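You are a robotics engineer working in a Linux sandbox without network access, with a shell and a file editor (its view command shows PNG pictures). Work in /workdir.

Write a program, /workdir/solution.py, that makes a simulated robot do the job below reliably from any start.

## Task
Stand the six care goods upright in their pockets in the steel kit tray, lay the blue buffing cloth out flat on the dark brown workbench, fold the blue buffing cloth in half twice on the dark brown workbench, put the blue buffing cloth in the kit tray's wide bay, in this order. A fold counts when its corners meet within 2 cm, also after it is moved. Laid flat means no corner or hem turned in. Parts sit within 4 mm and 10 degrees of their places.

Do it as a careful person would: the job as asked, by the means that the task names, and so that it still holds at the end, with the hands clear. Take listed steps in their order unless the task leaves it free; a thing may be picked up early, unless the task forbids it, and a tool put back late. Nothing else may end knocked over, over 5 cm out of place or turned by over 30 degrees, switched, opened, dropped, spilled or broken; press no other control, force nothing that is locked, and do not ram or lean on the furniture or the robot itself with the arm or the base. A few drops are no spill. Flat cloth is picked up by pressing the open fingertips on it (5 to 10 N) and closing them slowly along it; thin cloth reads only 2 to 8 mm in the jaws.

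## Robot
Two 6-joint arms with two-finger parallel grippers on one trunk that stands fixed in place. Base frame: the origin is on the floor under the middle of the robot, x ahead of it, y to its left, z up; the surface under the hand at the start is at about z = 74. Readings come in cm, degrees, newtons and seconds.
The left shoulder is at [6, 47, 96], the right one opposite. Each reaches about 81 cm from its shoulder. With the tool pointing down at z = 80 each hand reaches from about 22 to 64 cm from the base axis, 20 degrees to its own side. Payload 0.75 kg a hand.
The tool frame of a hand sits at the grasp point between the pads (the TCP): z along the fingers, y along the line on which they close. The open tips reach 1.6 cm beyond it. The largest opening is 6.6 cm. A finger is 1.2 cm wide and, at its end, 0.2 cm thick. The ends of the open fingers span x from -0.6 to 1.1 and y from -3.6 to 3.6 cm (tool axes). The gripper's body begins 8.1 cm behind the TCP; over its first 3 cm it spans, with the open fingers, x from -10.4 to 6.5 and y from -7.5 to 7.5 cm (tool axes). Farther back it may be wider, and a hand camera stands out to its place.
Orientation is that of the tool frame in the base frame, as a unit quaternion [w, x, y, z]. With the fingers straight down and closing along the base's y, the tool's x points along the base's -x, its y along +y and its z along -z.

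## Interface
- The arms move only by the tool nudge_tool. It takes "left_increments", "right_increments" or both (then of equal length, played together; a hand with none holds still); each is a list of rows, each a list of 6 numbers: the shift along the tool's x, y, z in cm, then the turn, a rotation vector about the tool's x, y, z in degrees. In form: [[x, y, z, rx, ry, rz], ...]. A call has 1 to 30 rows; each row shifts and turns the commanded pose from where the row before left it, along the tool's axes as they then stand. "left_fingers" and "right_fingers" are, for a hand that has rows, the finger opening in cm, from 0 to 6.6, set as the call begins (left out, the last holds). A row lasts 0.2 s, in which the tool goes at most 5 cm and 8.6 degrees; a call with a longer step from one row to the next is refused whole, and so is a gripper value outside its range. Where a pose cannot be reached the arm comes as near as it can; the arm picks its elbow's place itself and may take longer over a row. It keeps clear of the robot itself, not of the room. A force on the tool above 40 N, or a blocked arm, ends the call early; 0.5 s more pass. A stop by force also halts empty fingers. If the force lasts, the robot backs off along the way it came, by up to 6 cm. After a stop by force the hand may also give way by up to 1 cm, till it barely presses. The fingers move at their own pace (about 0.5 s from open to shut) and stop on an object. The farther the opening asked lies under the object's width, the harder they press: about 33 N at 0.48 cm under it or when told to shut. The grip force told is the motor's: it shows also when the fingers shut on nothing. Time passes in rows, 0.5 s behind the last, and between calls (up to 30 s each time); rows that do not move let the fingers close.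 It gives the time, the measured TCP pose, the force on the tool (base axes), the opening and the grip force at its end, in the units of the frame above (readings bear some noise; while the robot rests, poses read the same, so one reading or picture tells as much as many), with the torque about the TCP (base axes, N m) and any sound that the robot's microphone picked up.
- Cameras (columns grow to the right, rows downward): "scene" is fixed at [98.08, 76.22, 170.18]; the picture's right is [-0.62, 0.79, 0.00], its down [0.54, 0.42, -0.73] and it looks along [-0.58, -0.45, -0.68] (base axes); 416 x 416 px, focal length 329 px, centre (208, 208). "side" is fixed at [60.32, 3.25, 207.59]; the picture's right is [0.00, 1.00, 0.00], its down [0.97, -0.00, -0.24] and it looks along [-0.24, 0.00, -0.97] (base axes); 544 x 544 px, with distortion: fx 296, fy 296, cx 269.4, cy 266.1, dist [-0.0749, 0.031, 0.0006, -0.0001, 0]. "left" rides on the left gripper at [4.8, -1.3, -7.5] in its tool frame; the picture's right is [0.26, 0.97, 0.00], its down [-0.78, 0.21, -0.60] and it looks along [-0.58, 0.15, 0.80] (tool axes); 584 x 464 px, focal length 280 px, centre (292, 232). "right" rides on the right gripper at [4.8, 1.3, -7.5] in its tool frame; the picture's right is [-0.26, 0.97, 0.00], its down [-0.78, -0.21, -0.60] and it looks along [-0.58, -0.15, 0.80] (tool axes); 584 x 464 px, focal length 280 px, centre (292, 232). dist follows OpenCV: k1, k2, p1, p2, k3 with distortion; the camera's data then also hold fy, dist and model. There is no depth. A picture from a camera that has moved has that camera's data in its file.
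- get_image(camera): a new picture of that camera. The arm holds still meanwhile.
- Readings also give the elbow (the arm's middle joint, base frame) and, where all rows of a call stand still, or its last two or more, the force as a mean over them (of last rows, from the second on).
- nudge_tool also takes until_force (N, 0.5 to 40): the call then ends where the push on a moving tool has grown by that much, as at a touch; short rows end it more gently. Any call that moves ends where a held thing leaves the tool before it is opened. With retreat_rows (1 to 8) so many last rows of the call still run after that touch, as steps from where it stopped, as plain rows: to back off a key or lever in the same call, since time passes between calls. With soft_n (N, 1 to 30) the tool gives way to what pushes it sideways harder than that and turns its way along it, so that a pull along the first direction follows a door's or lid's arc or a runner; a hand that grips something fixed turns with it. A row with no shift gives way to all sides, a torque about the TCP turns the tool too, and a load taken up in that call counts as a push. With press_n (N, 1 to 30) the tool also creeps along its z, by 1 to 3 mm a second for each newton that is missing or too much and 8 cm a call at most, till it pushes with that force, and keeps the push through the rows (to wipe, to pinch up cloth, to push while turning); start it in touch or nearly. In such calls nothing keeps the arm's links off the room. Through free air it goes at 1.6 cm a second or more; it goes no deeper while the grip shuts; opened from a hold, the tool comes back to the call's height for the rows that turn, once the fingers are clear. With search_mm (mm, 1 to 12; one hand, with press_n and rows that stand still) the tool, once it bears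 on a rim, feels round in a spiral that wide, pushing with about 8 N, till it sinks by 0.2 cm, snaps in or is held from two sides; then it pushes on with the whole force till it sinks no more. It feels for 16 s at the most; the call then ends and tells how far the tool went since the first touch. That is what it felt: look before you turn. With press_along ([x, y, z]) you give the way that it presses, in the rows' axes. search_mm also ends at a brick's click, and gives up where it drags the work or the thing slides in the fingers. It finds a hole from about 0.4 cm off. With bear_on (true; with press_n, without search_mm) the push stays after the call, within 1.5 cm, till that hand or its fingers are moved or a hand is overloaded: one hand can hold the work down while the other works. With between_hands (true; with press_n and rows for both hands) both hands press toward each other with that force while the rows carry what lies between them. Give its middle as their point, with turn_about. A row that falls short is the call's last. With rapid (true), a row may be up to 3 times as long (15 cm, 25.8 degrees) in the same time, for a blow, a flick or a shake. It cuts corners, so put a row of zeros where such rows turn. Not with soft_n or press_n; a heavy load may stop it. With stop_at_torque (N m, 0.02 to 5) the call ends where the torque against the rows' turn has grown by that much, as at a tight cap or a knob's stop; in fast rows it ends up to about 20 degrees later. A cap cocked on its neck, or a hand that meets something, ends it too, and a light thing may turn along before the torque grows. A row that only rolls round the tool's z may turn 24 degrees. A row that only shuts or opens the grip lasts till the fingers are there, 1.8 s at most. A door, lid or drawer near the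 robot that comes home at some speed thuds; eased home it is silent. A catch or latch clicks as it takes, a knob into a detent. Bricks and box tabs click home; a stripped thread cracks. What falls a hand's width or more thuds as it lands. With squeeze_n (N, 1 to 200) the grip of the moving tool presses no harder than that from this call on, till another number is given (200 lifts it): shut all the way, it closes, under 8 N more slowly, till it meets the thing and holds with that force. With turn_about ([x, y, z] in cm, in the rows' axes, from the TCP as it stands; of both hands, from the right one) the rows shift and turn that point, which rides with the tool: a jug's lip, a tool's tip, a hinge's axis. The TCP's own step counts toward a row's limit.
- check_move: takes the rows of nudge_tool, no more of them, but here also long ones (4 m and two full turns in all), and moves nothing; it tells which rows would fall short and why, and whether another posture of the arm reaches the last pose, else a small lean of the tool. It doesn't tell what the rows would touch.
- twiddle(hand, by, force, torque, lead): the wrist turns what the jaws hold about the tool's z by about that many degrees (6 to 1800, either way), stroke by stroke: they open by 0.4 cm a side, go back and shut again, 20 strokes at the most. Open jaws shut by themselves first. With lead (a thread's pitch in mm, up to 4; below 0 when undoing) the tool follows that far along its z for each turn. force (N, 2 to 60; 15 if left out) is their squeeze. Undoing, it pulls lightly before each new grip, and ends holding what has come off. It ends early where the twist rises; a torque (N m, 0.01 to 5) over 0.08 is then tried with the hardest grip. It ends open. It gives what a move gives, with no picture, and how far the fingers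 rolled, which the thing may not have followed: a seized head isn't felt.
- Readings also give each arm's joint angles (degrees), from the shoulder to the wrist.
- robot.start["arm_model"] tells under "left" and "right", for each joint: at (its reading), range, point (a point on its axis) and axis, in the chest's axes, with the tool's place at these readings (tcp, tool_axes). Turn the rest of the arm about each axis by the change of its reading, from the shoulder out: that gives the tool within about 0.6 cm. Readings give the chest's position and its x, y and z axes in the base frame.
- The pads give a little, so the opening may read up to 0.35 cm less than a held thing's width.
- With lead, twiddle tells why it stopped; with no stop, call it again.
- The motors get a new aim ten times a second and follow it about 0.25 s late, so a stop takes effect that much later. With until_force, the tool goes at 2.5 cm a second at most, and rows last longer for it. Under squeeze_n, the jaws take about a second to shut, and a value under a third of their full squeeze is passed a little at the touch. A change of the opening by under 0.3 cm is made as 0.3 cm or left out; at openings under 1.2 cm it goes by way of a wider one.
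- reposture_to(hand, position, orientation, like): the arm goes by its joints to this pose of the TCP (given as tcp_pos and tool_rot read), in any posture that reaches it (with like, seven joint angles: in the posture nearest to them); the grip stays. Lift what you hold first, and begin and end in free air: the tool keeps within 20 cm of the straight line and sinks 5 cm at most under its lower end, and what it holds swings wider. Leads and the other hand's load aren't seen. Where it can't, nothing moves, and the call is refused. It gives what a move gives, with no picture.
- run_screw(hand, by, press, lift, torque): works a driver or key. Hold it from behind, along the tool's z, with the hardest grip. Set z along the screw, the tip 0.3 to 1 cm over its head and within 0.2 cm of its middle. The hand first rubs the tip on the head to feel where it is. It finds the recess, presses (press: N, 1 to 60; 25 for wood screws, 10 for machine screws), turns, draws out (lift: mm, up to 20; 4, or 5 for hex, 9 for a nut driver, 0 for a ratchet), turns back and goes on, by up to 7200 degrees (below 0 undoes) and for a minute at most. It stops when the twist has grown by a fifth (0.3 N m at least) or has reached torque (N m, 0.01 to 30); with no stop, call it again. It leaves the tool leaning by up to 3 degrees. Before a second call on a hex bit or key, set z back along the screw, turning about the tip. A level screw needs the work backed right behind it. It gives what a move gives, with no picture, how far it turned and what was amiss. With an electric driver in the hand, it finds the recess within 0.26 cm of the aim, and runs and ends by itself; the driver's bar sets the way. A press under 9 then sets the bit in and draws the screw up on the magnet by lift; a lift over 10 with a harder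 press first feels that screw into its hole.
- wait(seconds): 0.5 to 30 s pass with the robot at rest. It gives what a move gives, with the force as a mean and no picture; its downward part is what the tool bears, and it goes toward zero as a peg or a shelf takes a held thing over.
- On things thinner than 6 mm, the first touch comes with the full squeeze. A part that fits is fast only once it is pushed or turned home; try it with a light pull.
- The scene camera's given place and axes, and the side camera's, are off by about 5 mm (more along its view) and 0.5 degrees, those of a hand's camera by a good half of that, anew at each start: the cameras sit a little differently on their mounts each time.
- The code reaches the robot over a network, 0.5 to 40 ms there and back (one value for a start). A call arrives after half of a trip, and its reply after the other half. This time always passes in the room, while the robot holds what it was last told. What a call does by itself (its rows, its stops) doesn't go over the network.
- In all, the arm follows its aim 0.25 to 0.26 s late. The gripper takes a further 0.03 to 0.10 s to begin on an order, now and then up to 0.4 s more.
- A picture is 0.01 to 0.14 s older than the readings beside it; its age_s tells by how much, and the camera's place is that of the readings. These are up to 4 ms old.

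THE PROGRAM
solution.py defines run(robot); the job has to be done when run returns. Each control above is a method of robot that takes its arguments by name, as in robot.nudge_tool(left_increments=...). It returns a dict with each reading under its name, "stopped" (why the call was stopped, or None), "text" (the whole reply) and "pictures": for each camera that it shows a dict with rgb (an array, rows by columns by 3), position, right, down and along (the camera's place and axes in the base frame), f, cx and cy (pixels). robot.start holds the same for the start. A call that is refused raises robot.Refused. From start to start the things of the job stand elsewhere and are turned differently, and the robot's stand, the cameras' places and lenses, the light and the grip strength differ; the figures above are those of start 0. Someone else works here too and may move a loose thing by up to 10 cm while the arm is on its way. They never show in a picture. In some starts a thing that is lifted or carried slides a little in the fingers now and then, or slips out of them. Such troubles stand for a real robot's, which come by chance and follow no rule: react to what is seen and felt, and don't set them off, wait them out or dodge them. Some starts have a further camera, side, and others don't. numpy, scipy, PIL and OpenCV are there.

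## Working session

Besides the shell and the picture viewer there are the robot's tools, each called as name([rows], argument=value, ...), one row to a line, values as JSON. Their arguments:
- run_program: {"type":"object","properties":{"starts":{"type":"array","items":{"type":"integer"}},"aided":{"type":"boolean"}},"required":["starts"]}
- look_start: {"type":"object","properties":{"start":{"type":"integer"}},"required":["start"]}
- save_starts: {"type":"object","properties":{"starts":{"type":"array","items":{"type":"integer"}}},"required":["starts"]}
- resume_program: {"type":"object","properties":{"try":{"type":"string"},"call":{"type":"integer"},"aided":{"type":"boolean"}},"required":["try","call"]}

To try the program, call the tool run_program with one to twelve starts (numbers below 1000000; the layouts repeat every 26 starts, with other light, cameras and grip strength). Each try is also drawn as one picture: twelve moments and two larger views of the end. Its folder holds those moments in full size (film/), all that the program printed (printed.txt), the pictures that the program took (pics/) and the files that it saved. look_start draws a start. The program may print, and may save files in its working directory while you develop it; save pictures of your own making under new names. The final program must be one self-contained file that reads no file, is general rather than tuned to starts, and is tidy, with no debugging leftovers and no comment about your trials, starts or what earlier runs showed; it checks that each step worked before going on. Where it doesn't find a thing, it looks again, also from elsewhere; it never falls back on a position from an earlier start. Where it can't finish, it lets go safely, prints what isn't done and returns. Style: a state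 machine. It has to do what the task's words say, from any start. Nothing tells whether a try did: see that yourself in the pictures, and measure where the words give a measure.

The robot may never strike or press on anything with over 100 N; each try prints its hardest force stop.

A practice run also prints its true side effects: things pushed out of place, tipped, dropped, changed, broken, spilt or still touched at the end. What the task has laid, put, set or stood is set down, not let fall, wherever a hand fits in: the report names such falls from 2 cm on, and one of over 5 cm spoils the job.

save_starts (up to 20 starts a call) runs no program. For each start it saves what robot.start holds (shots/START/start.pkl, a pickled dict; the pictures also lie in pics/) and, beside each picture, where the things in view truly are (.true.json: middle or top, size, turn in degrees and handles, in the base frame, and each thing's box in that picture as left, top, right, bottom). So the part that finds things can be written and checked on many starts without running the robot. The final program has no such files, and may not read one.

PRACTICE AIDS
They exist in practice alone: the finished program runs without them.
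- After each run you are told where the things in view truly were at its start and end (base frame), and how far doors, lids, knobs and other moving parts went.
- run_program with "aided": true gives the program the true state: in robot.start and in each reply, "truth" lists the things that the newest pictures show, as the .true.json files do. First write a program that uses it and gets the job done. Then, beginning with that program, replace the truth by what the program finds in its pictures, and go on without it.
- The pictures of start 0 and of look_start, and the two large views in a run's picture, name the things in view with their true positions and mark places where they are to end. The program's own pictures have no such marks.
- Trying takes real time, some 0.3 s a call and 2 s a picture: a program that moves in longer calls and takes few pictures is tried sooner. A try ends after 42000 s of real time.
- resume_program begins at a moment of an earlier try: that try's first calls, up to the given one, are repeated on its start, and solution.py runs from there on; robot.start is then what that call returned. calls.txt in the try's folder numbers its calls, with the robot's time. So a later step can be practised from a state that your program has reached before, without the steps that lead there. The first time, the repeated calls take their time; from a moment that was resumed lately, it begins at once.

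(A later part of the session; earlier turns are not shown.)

```bash
cd /workdir && sed -n '/^\[433/,$p' runs/175_start29/out.txt | cut -c1-190 | sed 's/array//g; s/  */ /g'; sed -n '/^class World/,/^class Transfer/p' src/f_plan.py
```

```text
[433 834s] TRUE decide open 0.95 top 75.5 [[24.8, 18.4, 0.1], [47.0, 16.4, 0.1], [52.7, -18.1, 0.3], [24.6, -18.2, 0.4]] gaps [22.3 28.1 35. 36.6 41.2 45.9] level 45.9
[433 834s] views 3
[433 834s] shape [29.46 39.22] [0.8 4.03]
[433 834s] VERDICT spread
[433 834s] KEPT spread
[433 834s] SPREAD area 0.98 [(3.9, ([53., 14.]), ([ 53., -18.])), (4.7, ([ 25., -18.]), ([24., 18.])), (5.9, ([ 25., -18.]), ([ 53., -18.]))]
[433 834s] plan [52.8 14.27] [ 53.38 -18. ] [(([50.55, 12.77]), 1, 0.0), (([ 52.38, -14.5 ]), 1, 0.0)] lay [40. -1.] 0 1 hang 26.0 cost 3.2
[435 838s] offset [-0.08 0.19] misfit 0.5 cloth 46
[438 842s] pressed left lean 0.0 [-0. 0.2 0.1] F 9.4
[439 844s] aside [0.09 0.32] 0.08
[440 845s] pinched left 0.29 [-0.18 -0.03]
[442 850s] offset [ 0.07 -0.19] misfit 0.5 cloth 32
[448 856s] pressed right lean 0.0 [-0. 0.1 0.1] F 9.3
[449 858s] aside [ 0.47 -0.31] 0.12
[450 859s] pinched right 0.26 [0.09 0.06]
[451 864s] span 22.4 lag -0.05
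[452 865s] span 24.5 lag -0.00
[453 866s] span 26.1 lag 0.63
[454 866s] TROUBLE spread the cloth has left the fingers
[454 866s] why {'room right bin': 2}
[455 867s] EXTRA nudge_tool {'stopped in row 1 (left hand)': 'the held thing left the tool; the commanded pose is now the measured one'}
[455 867s] STOPPED nudge_tool stopped in row 1 (left hand): the held thing left the tool; the commanded pose is now the measured one
[457 868s] TROUBLE back_off stopped in row 1 (left hand): the held thing left the tool; the commanded pose is now the measured one
[468 895s] TRUE decide open 0.31 top 77.0 [[20.9, -13.4, -13.9], [22.3, -5.1, -1.5], [53.4, -15.0, 0.1], [25.1, -12.8, 0.6]] gaps [ 8.5 15. 15.1 28.4 32.7 35.4] level 32.6
[468 895s] views 3
[468 895s] shape [16.16 33.08] [12.74 2.48]
[468 895s] VERDICT spread
[468 895s] KEPT spread
[468 895s] SPREAD area 0.29 []
[468 895s] PULL [([ 53.8 , -11.63, 74. ])] right [ 35.5 -20.5] 84 1 spin 74 cost 0.7
[470 898s] offset [ 0.09 -0.19] misfit 0.7 cloth 31
[472 900s] pressed right lean 0.0 [-0.1 -0.1 0.2] F 10.1
[473 902s] aside [ 0.34 -0.21] 0.18
[474 903s] pinched right 0.23 [-0.02 -0.07]
[474 903s] TROUBLE pull the right hand cannot go there
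[474 903s] why {'joints right': 3}
[486 925s] TRUE decide open 0.32 top 77.0 [[21.2, -13.5, -14.0], [22.2, -5.1, -1.4], [51.6, -17.0, 0.9], [25.3, -12.8, 0.5]] gaps [ 8.5 15.1 15.2 26.6 31.8 34. ] level 31.7
[486 925s] views 4
[486 925s] shape [16.66 31.46] [11.77 2.87]
[486 925s] VERDICT spread
[486 925s] KEPT spread
[486 925s] TIME
[486 925s] DONE [None, None, None, None, None, None]
[487 930s] END [] {'spread': 14, 'pull': 6, 'trouble': 5}
[487 930s] real 2531.988149881363
class World:
    """What is known to stand on the bench."""

    def __init__(self, tray):
        self.tray, self.tray_doubt = tray, np.zeros((3, 3))
        self.things, self.cramped = [], []
        self.bare = np.zeros(BENCH_CHART.shape, bool)
        self.to_bin = self.to_cloth = self.to_any = self.room = distance_chart(self.bare)

    def chart(self, views):
        """Note where the bench is bare, and where the bin and the cloth are."""
        self.bare = np.any([bench_grain(view)[1] > 0 for view in views], axis=0)
        points = BENCH_CHART.points(BENCH)

        def covered_by(colour):
            seen = np.any([(sample(view.likeness(colour), view.project(points)) > 0.5) & view.shows(view.project(points))
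                           for view in views], axis=0)
            return cv2.morphologyEx((seen & ~self.bare).astype(np.uint8), cv2.MORPH_OPEN, np.ones((7, 7), np.uint8)) > 0

        self.to_bin = distance_chart(covered_by("orange")) - 2.5
        self.to_cloth = distance_chart(covered_by("blue") & (ndimage.binary_fill_holes(
            cv2.morphologyEx(self.bare.astype(np.uint8), cv2.MORPH_CLOSE, np.ones((25, 25), np.uint8)))))

    def chart_rim(self, views):
        """Find the bin's pale rim, which juts out well beyond its foot."""
        pixels = [view.project(BENCH_CHART.points(BIN_TOP - 1.2)) for view in views]
        shown = [view.shows(own) for view, own in zip(views, pixels)]
        glow = [sample(np.clip(tint[..., 0] - tint[..., 1] - 0.25, 0, 0.3) * np.clip(tint[..., 2], 0, 2), own)
                for view, own in zip(views, pixels) for tint in [view.tint - view.bench_tint.astype(np.float32)]]
        glow = np.float32(sum(np.multiply(glow, shown)) / (sum(shown) + 0.5))
        x, y = np.meshgrid(np.arange(-2, 22, BENCH_CHART.cell), np.arange(-16, 16, BENCH_CHART.cell))
        inside = np.minimum(x, BIN_HALF - np.abs(y))
        match = cv2.matchTemplate(glow, np.float32(np.sign(inside) * (np.abs(inside) < 1.2)), cv2.TM_CCORR)
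        row, column = np.unravel_index(match.argmax(), match.shape)
        x, y, _ = np.moveaxis(BENCH_CHART.points(0) - BENCH_CHART.points(0)[row, column] - (2, 16, 0), 2, 0)
        rim = (x > 0) & (np.abs(y) < BIN_HALF)
        P('  rim', match.max(), BENCH_CHART.points(0)[row, column] + (2, 16, 0))
        self.to_bin = distance_chart(rim) - 0.8 if (self.to_bin[rim] < 0).any() else self.to_bin - 5

    def chart_room(self, views, cloth):
        """Note the open bench on which the cloth may be laid, and how far each place is from what stands there."""
        bare = np.any([bench_grain(view)[1] > 0 for view in views], axis=0)
        self.bare = self.bare | bare
        points = BENCH_CHART.points(BENCH)
        tray = (np.abs(self.tray.local(points)[..., :2]) < TRAY_HALF).all(2)
        free = ndimage.binary_fill_holes(cv2.morphologyEx((bare | cloth).astype(np.uint8), cv2.MORPH_CLOSE, np.ones((15, 15)))) & ~tray
        rags = np.any([(sample(view.likeness("yellow"), view.project(points)) > 0.5) & view.shows(view.project(points)) for view in views], 0)
        rags = ndimage.binary_opening(rags & ~bare & ~ndimage.binary_dilation(tray, iterations=40), iterations=3)
        self.to_cloth = distance_chart(rags)
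        standing = [np.linalg.norm(points - thing.middle, axis=2) < 5 for thing in self.things if thing.pocket is None]
        standing = np.any([tray, rags, self.to_bin < 2, points[..., 0] < PLATE_FRONT, *standing], 0)
        self.to_any, self.room = distance_chart(standing), distance_chart(standing | ~free)

    def surface(self):
        """Where the bench is, going by its bare parts."""
        seen = cv2.morphologyEx(self.bare.astype(np.uint8), cv2.MORPH_OPEN, np.ones((15, 15), np.uint8))
        return cv2.fillConvexPoly(np.zeros_like(seen), cv2.convexHull(cv2.findNonZero(seen)), 1) > 0

    def tray_touched(self, by=1.0):
        self.tray_doubt = self.tray_doubt + np.diag((by * vec(0.3, 0.3, 1.0)) ** 2)

    def move_tray(self, tray):
        for thing in self.things:
            if thing.pocket is not None:
                thing.pose = tray @ self.tray.inverse() @ thing.pose
        self.tray = tray

    def track_tray(self, view):
        """Fit a hand's view to the tray, and move the tray by its likely share of the misfit.

        Returns the tray as it stands relative to that camera and how unsure its pockets' place is, or None."""
        view, read = copy.copy(view), view.pose
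        for thing in self.things:
            if thing.pocket is not None:
                view.hide(thing.points, 4)
        goods = np.max([view.likeness(colour) for colour in ("red", "yellow", "green", "pink", "blue")], axis=0) > 0.7
        view.hidden = view.hidden | cv2.dilate(cv2.erode(goods.astype(np.uint8), np.ones((5, 5))), np.ones((15, 15)))
        lever = -np.column_stack([np.eye(6)[:, :2], np.append(np.radians(np.cross(UP, read.p - self.tray.p)), UP)])
        scatter = np.linalg.inv(spread(0.2, 0.2, 0.15, 0.4, 0.4, 0.4)) + lever @ self.tray_doubt @ lever.T
        fits = []
        for shift in [np.zeros(3)] + [0.6 * direction(angle) for angle in range(0, 360, 60)]:
            view.pose = read
            share, information = fit_view(view, self.tray.shifted(shift), np.linalg.inv(scatter), (12, 8, 5, 3, 3))
            fits.append((share - 0.05 * norm(shift), shift, view.pose, information))
            if share > 0.85:
                break
        share, shift, pose, information = max(fits, key=lambda fit: fit[0])
        P('  tray share %.2f' % share, len(fits), len(visible_edges(view, self.tray)[0]), shift, read.twist_to(pose))
        if share < 0.68:
            return None
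        seen = read @ pose.inverse() @ self.tray.shifted(shift)
        x, y, yaw = self.tray_doubt @ lever.T @ np.linalg.solve(scatter, read.twist_to(pose))
        noise = np.linalg.inv(information + 1e-3 * np.eye(6))
        self.tray_doubt = self.tray_doubt - self.tray_doubt @ lever.T @ np.linalg.solve(scatter + noise, lever @ self.tray_doubt)
        self.move_tray(self.tray.moved(vec(x + shift[0], y + shift[1], 0, 0, 0, yaw)))
        swing = np.hstack([np.eye(3), np.radians(np.cross(np.eye(3), seen.apply((STRIP, 0, FOAM)) - read.p)).T])[:2]
        return seen, np.sqrt(np.trace(swing @ np.linalg.inv(np.linalg.inv(scatter) + information) @ swing.T))

    @staticmethod
    def on_bench(point):
        return 14 < point[0] < 88 and -60 < point[1] < 84

    def level_at(self, point):
        """The height of the surface under a point."""
        x, y, _ = self.tray.local(point)
        return BENCH if abs(x) > TRAY_HALF[0] or abs(y) > TRAY_HALF[1] else FOAM if x < STRIP_EDGE else FLOOR

    def pocket_pose(self, number, yaw=0.0):
        return Pose(np.append(POCKETS[number][1], FLOOR), about_z(yaw))

    def in_pocket(self, number, checked=False):
        return Thing(KINDS[POCKETS[number][0]], self.tray @ self.pocket_pose(number), number, checked)

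    def gaps(self, points, without=None):
        """The least distance of the points from each thing that is in the way."""
        local = self.tray.local(points)
        walls = np.maximum(np.abs((np.abs(local[:, :2]) - TRAY_HALF + 0.2).max(1)) - 0.2, local[:, 2] - RIM)
        foam = solid_distances(local - vec(STRIP, 0, BENCH), vec(3.55, 12, FOAM - BENCH))
        columns = np.maximum(np.hypot(points[:, 0] - 6, np.abs(points[:, 1]) - 47) - 14, points[:, 2] - 98)
        gaps = [points[:, 2] - BENCH, walls, foam, np.minimum(np.maximum(points[:, 0] - PLATE_FRONT, points[:, 2] - PLATE_TOP), columns),
                np.maximum(on_chart(self.to_bin, points), points[:, 2] - BIN_TOP),
                np.maximum(on_chart(self.to_cloth, points), points[:, 2] - HEAP_TOP) + 0.3]
        return np.array([gap.min() for gap in gaps + [t.distances(points) for t in self.things if t is not without]])

    def carrying_path(self, start, end, cloud, without):
        """Poses from start to end, each as low as lets the cloud pass over everything."""
        twist = start.twist_to(end)
        shares = np.linspace(0, 1, int(max(norm(twist[:3]) / 1.5, norm(twist[3:]) / 8)) + 3)
        poses, rises = [start.toward(end, share) for share in shares], []
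        for pose in poses:
            points = pose.apply(cloud)
            rises.append(next((rise for rise in range(14) if self.gaps(points + rise * UP, without).min() > 1.0), 14))
        rises = ndimage.maximum_filter1d(rises, 3)
        steps = np.abs(np.subtract.outer(range(len(poses)), range(len(poses))))
        return [pose.shifted(rise * UP) for pose, rise in zip(poses, (rises - 1.2 * steps).max(1))]


def entry_poses(kind, way, steepness):
    """Poses that take a thing into its pocket, relative to its seat: tilted, it dips the corner that lies
    toward heading `way` in, leans it against the walls there, and rights itself along them."""
    toward = np.sign(direction(way).round(3)) if kind.symmetry else direction(way)
    corner = toward * kind.size / 2
    slope = steepness * toward * np.minimum((0.6 if kind.symmetry else 0.8) / kind.size, 0.27)
    dip = 0.6 * steepness
    poses = []
    for tilt, inward, depth in ((1, -0.25, -0.7), (1, -0.25, dip), (1, 0.22, dip), (0, 0.18, 1.0)):
        R = turn(tilt * np.degrees(np.arctan(norm(slope))) * np.cross(UP, unit(slope)))
        poses.append(Pose(corner - R @ corner + inward * toward + (FOAM - FLOOR - depth) * UP, R))
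    return poses


class Transfer:
```

```bash
cd /workdir && python3 - <<'E'
import re,glob,numpy as np
for f in sorted(glob.glob('runs/17[058]_*/out.txt')):
    print(f); cur=None
    for l in open(f):
        if 'SPREAD area' in l: area=l.split('area')[1].split()[0]
        if l.split('] ',1)[-1].startswith(' plan'):
            n=[float(x) for x in re.findall(r'-?\d+\.?\d*',l.split('plan')[1])]; cur=['hem' if 'hang 26' in l else 'END',area,'d %.1f'%np.hypot(n[0]-n[2],n[1]-n[3]),'s0 %.1f'%(np.hypot(n[4]-n[8],n[5]-n[9])-4)]
        elif cur and 'span' in l: cur.append(l.split('span')[1].strip().replace(' lag ',':'))
        elif cur and ('iron' in l or 'TROUBLE' in l):
            if len(cur)>4: print('  ',' '.join(cur[:4]+cur[4:][-5:]),'LOST' if 'TROUBLE' in l else '')
            cur=None
E
```

```text
runs/170_start15/out.txt
   END 0.49 d 44.3 s0 32.1 33.5:-0.14 35.6:-0.02 37.7:0.05 39.9:0.02 41.8:0.30 
   hem 0.63 d 37.0 s0 25.8 25.6:0.32 26.9:0.27 27.9:0.46 28.9:0.67 29.7:1.04 
   hem 0.62 d 35.6 s0 26.4 25.5:-0.16 26.5:0.07 27.7:0.11 28.4:0.53 29.0:1.17 
   hem 0.66 d 39.1 s0 27.8 26.6:0.22 27.7:0.38 28.6:0.64 29.4:1.07 
   hem 0.66 d 36.2 s0 25.7 24.6:0.09 25.6:0.30 26.6:0.54 27.6:0.68 28.4:1.13 
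   hem 0.71 d 38.5 s0 27.5 26.2:0.34 27.1:0.66 28.2:0.76 
   END 0.52 d 46.1 s0 34.5 36.9:0.20 37.9:0.37 39.2:0.26 40.3:0.38 41.4:0.53 
   hem 0.62 d 38.7 s0 27.3 26.1:0.24 26.9:0.58 27.3:1.43 
   hem 0.88 d 37.1 s0 25.5 26.6:0.25 27.9:0.17 29.0:0.32 29.8:0.66 30.4:1.29 
   hem 0.83 d 37.7 s0 27.0 26.1:-0.12 26.9:0.26 27.4:1.00 
   hem 0.93 d 35.8 s0 24.9 25.9:0.37 27.1:0.39 28.2:0.45 29.2:0.65 29.7:1.36 
runs/170_start19/out.txt
   END 0.38 d 37.2 s0 25.3 26.4:0.08 28.7:0.07 30.7:0.20 32.8:0.31 34.5:0.79 
   hem 0.52 d 37.9 s0 26.7 27.1:-0.17 28.2:-0.12 29.5:-0.14 30.5:0.07 30.7:1.00 
   hem 0.84 d 38.2 s0 27.5 26.5:0.06 27.6:0.14 28.7:0.24 30.0:0.16 30.5:0.83 
   hem 0.51 d 38.6 s0 28.6 27.7:-0.14 28.7:0.05 30.0:0.01 30.9:0.25 31.4:0.92 
   hem 0.52 d 38.9 s0 28.3 27.5:-0.23 28.7:-0.14 29.7:0.06 30.5:0.46 30.9:1.25 
   hem 1.02 d 38.2 s0 27.2 26.3:-0.10 27.4:0.02 28.5:0.12 29.1:0.68 29.3:1.66 
   hem 0.71 d 28.8 s0 17.2 16.5:-0.34 18.5:-0.11 20.1:0.50 20.3:2.45 
runs/170_start21/out.txt
   hem 0.52 d 32.9 s0 22.6 21.9:-0.34 24.0:-0.17 25.7:0.31 26.0:2.19 
   hem 0.88 d 34.4 s0 24.9 27.5:-0.01 28.7:0.08 29.9:0.03 31.1:0.04 32.3:0.00 
   hem 0.89 d 38.6 s0 27.7 26.8:-0.15 27.6:0.26 28.7:0.30 29.5:0.73 30.2:1.24 
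   hem 0.50 d 38.6 s0 28.5 27.5:0.02 28.5:0.24 29.8:0.10 30.8:0.29 31.5:0.83 
   hem 0.51 d 38.8 s0 29.0 27.9:0.10 29.1:0.12 30.2:0.18 31.4:0.19 32.1:0.65 
   END 0.52 d 45.0 s0 33.2 32.1:0.11 34.1:0.36 36.3:0.33 38.4:0.47 40.1:0.93 
   hem 0.59 d 36.7 s0 25.4 25.1:0.46 26.5:0.33 27.5:0.46 28.7:0.45 29.4:0.99 
   hem 0.97 d 36.7 s0 25.9 24.8:0.11 25.9:0.23 27.1:0.24 28.0:0.48 28.8:0.90 
   hem 1.01 d 39.4 s0 28.4 27.3:0.10 28.1:0.49 29.2:0.58 29.6:1.32 
runs/170_start8/out.txt
   hem 0.38 d 34.9 s0 25.0 24.8:0.40 26.3:0.10 27.1:0.52 28.2:0.65 28.8:1.22 
   hem 0.75 d 38.8 s0 27.6 27.4:0.43 28.5:0.55 30.1:0.15 31.0:0.43 31.7:0.93 
   hem 0.80 d 29.7 s0 19.4 18.3:0.17 20.5:0.15 22.7:0.09 24.5:0.50 25.6:1.62 
   hem 0.87 d 37.7 s0 25.9 24.9:0.00 25.9:0.22 27.1:0.29 27.4:1.19 
   hem 0.97 d 38.0 s0 26.7 25.6:0.02 26.8:0.06 27.9:0.17 28.9:0.39 29.4:1.11 
   END 0.44 d 44.6 s0 31.2 30.1:0.06 32.3:0.07 34.6:0.00 36.6:0.21 38.2:0.78 
   hem 0.70 d 38.0 s0 26.5 26.7:0.05 27.9:0.02 29.1:0.06 30.2:0.12 30.6:0.95 
   hem 1.00 d 38.0 s0 27.4 27.5:0.05 28.7:0.03 29.8:0.20 30.5:0.66 30.9:1.42 
   hem 1.00 d 35.9 s0 25.3 24.5:-0.18 25.5:0.01 26.5:0.23 27.4:0.57 27.7:1.43 
runs/175_start29/out.txt
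   hem 0.40 d 38.4 s0 27.5 27.8:-0.16 29.0:-0.15 30.2:-0.13 31.3:-0.03 32.2:0.28 
   END 0.49 d 44.7 s0 32.8 32.0:-0.17 34.1:-0.15 36.4:-0.17 38.6:-0.18 40.6:-0.04 LOST
   END 0.40 d 44.3 s0 32.2 33.4:0.07 35.5:0.11 37.6:0.26 39.5:0.55 40.9:1.30 
   END 0.44 d 41.8 s0 29.9 29.0:-0.08 31.2:-0.06 33.2:0.16 34.8:0.68 36.2:1.52 
   hem 0.65 d 30.6 s0 22.0 23.1:0.10 25.3:0.12 27.6:-0.01 29.1:0.73 29.5:2.54 
   hem 0.98 d 38.0 s0 27.0 26.1:-0.12 27.0:0.18 28.3:0.08 29.2:0.46 29.8:0.97 
   hem 1.00 d 38.0 s0 27.2 27.2:0.17 28.3:0.26 29.5:0.34 30.4:0.59 30.7:1.55 
   hem 0.98 d 32.3 s0 23.3 22.4:-0.05 24.5:-0.00 26.1:0.63 LOST
runs/175_start34/out.txt
   END 0.43 d 40.8 s0 28.1 27.2:-0.08 29.3:0.05 30.6:0.91 
   hem 0.53 d 37.1 s0 26.7 26.8:0.12 27.9:0.19 29.1:0.21 30.2:0.35 30.8:0.95 
   hem 0.88 d 39.0 s0 28.1 27.1:0.02 28.1:0.26 29.0:0.55 29.4:1.34 
   hem 0.50 d 39.6 s0 29.7 28.8:-0.16 29.7:0.20 30.8:0.25 32.1:0.19 
   hem 0.53 d 37.3 s0 26.8 28.1:0.10 29.3:0.08 30.5:0.11 31.6:0.20 32.7:0.28 
   END 0.52 d 43.1 s0 29.0 32.3:0.18 34.6:0.04 36.6:0.25 38.4:0.64 40.1:1.13 
   hem 0.58 d 35.4 s0 25.5 27.8:0.23 28.7:0.54 30.2:0.32 31.1:0.53 31.6:1.27 
   END 0.60 d 48.3 s0 35.9 37.4:-0.10 38.5:0.02 39.6:0.10 40.7:0.25 41.9:0.29 
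   hem 0.59 d 36.1 s0 27.1 28.4:0.10 29.5:0.12 30.7:0.17 31.6:0.45 32.1:1.12 
runs/175_start45/out.txt
   END 0.37 d 35.5 s0 23.7 26.1:0.11 28.3:0.06 30.3:0.25 32.4:0.38 34.2:0.76 
   END 0.50 d 41.6 s0 29.8 28.8:0.02 30.8:0.24 32.9:0.28 34.8:0.59 36.5:1.12 
   hem 0.44 d 37.7 s0 26.7 27.0:-0.06 27.9:0.25 29.3:0.08 30.2:0.33 30.5:1.23 
   hem 0.99 d 36.5 s0 25.8 24.4:0.45 25.7:0.36 26.9:0.34 28.1:0.33 28.8:0.81 
   hem 1.00 d 38.8 s0 28.1 27.1:-0.06 28.1:0.14 28.8:0.66 29.6:1.09 
   hem 0.50 d 39.2 s0 29.0 27.3:0.65 28.6:0.60 29.8:0.58 30.7:0.83 
   hem 0.98 d 38.7 s0 27.4 26.2:0.22 27.2:0.43 27.8:1.08 
   hem 0.50 d 39.3 s0 29.0 27.5:0.53 28.8:0.38 29.7:0.70 30.5:1.09 
runs/175_start47/out.txt
   END 0.37 d 36.4 s0 24.6 23.8:0.19 26.1:0.11 28.2:0.20 29.4:1.20 
   END 0.46 d 42.3 s0 30.0 28.7:0.29 31.0:0.24 33.2:0.28 35.1:0.55 37.0:0.87 
   hem 0.71 d 37.9 s0 26.7 25.1:0.53 26.1:0.72 27.3:0.81 
   hem 0.94 d 36.5 s0 26.3 24.9:0.41 26.1:0.46 27.2:0.53 28.4:0.53 29.0:1.07 
   hem 1.02 d 37.1 s0 26.8 25.7:0.12 26.7:0.30 27.4:0.80 
   hem 0.93 d 36.3 s0 26.1 24.7:0.39 25.8:0.44 27.1:0.33 27.8:0.86 
   hem 1.00 d 34.3 s0 24.1 23.1:-0.09 25.1:0.20 25.9:1.55 
   hem 0.91 d 32.4 s0 22.3 20.6:0.67 23.0:0.56 24.3:1.46 
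   END 0.93 d 46.1 s0 34.2 35.1:0.44 36.3:0.43 37.5:0.42 38.4:0.73 39.3:1.01 
runs/178_start29/out.txt
```

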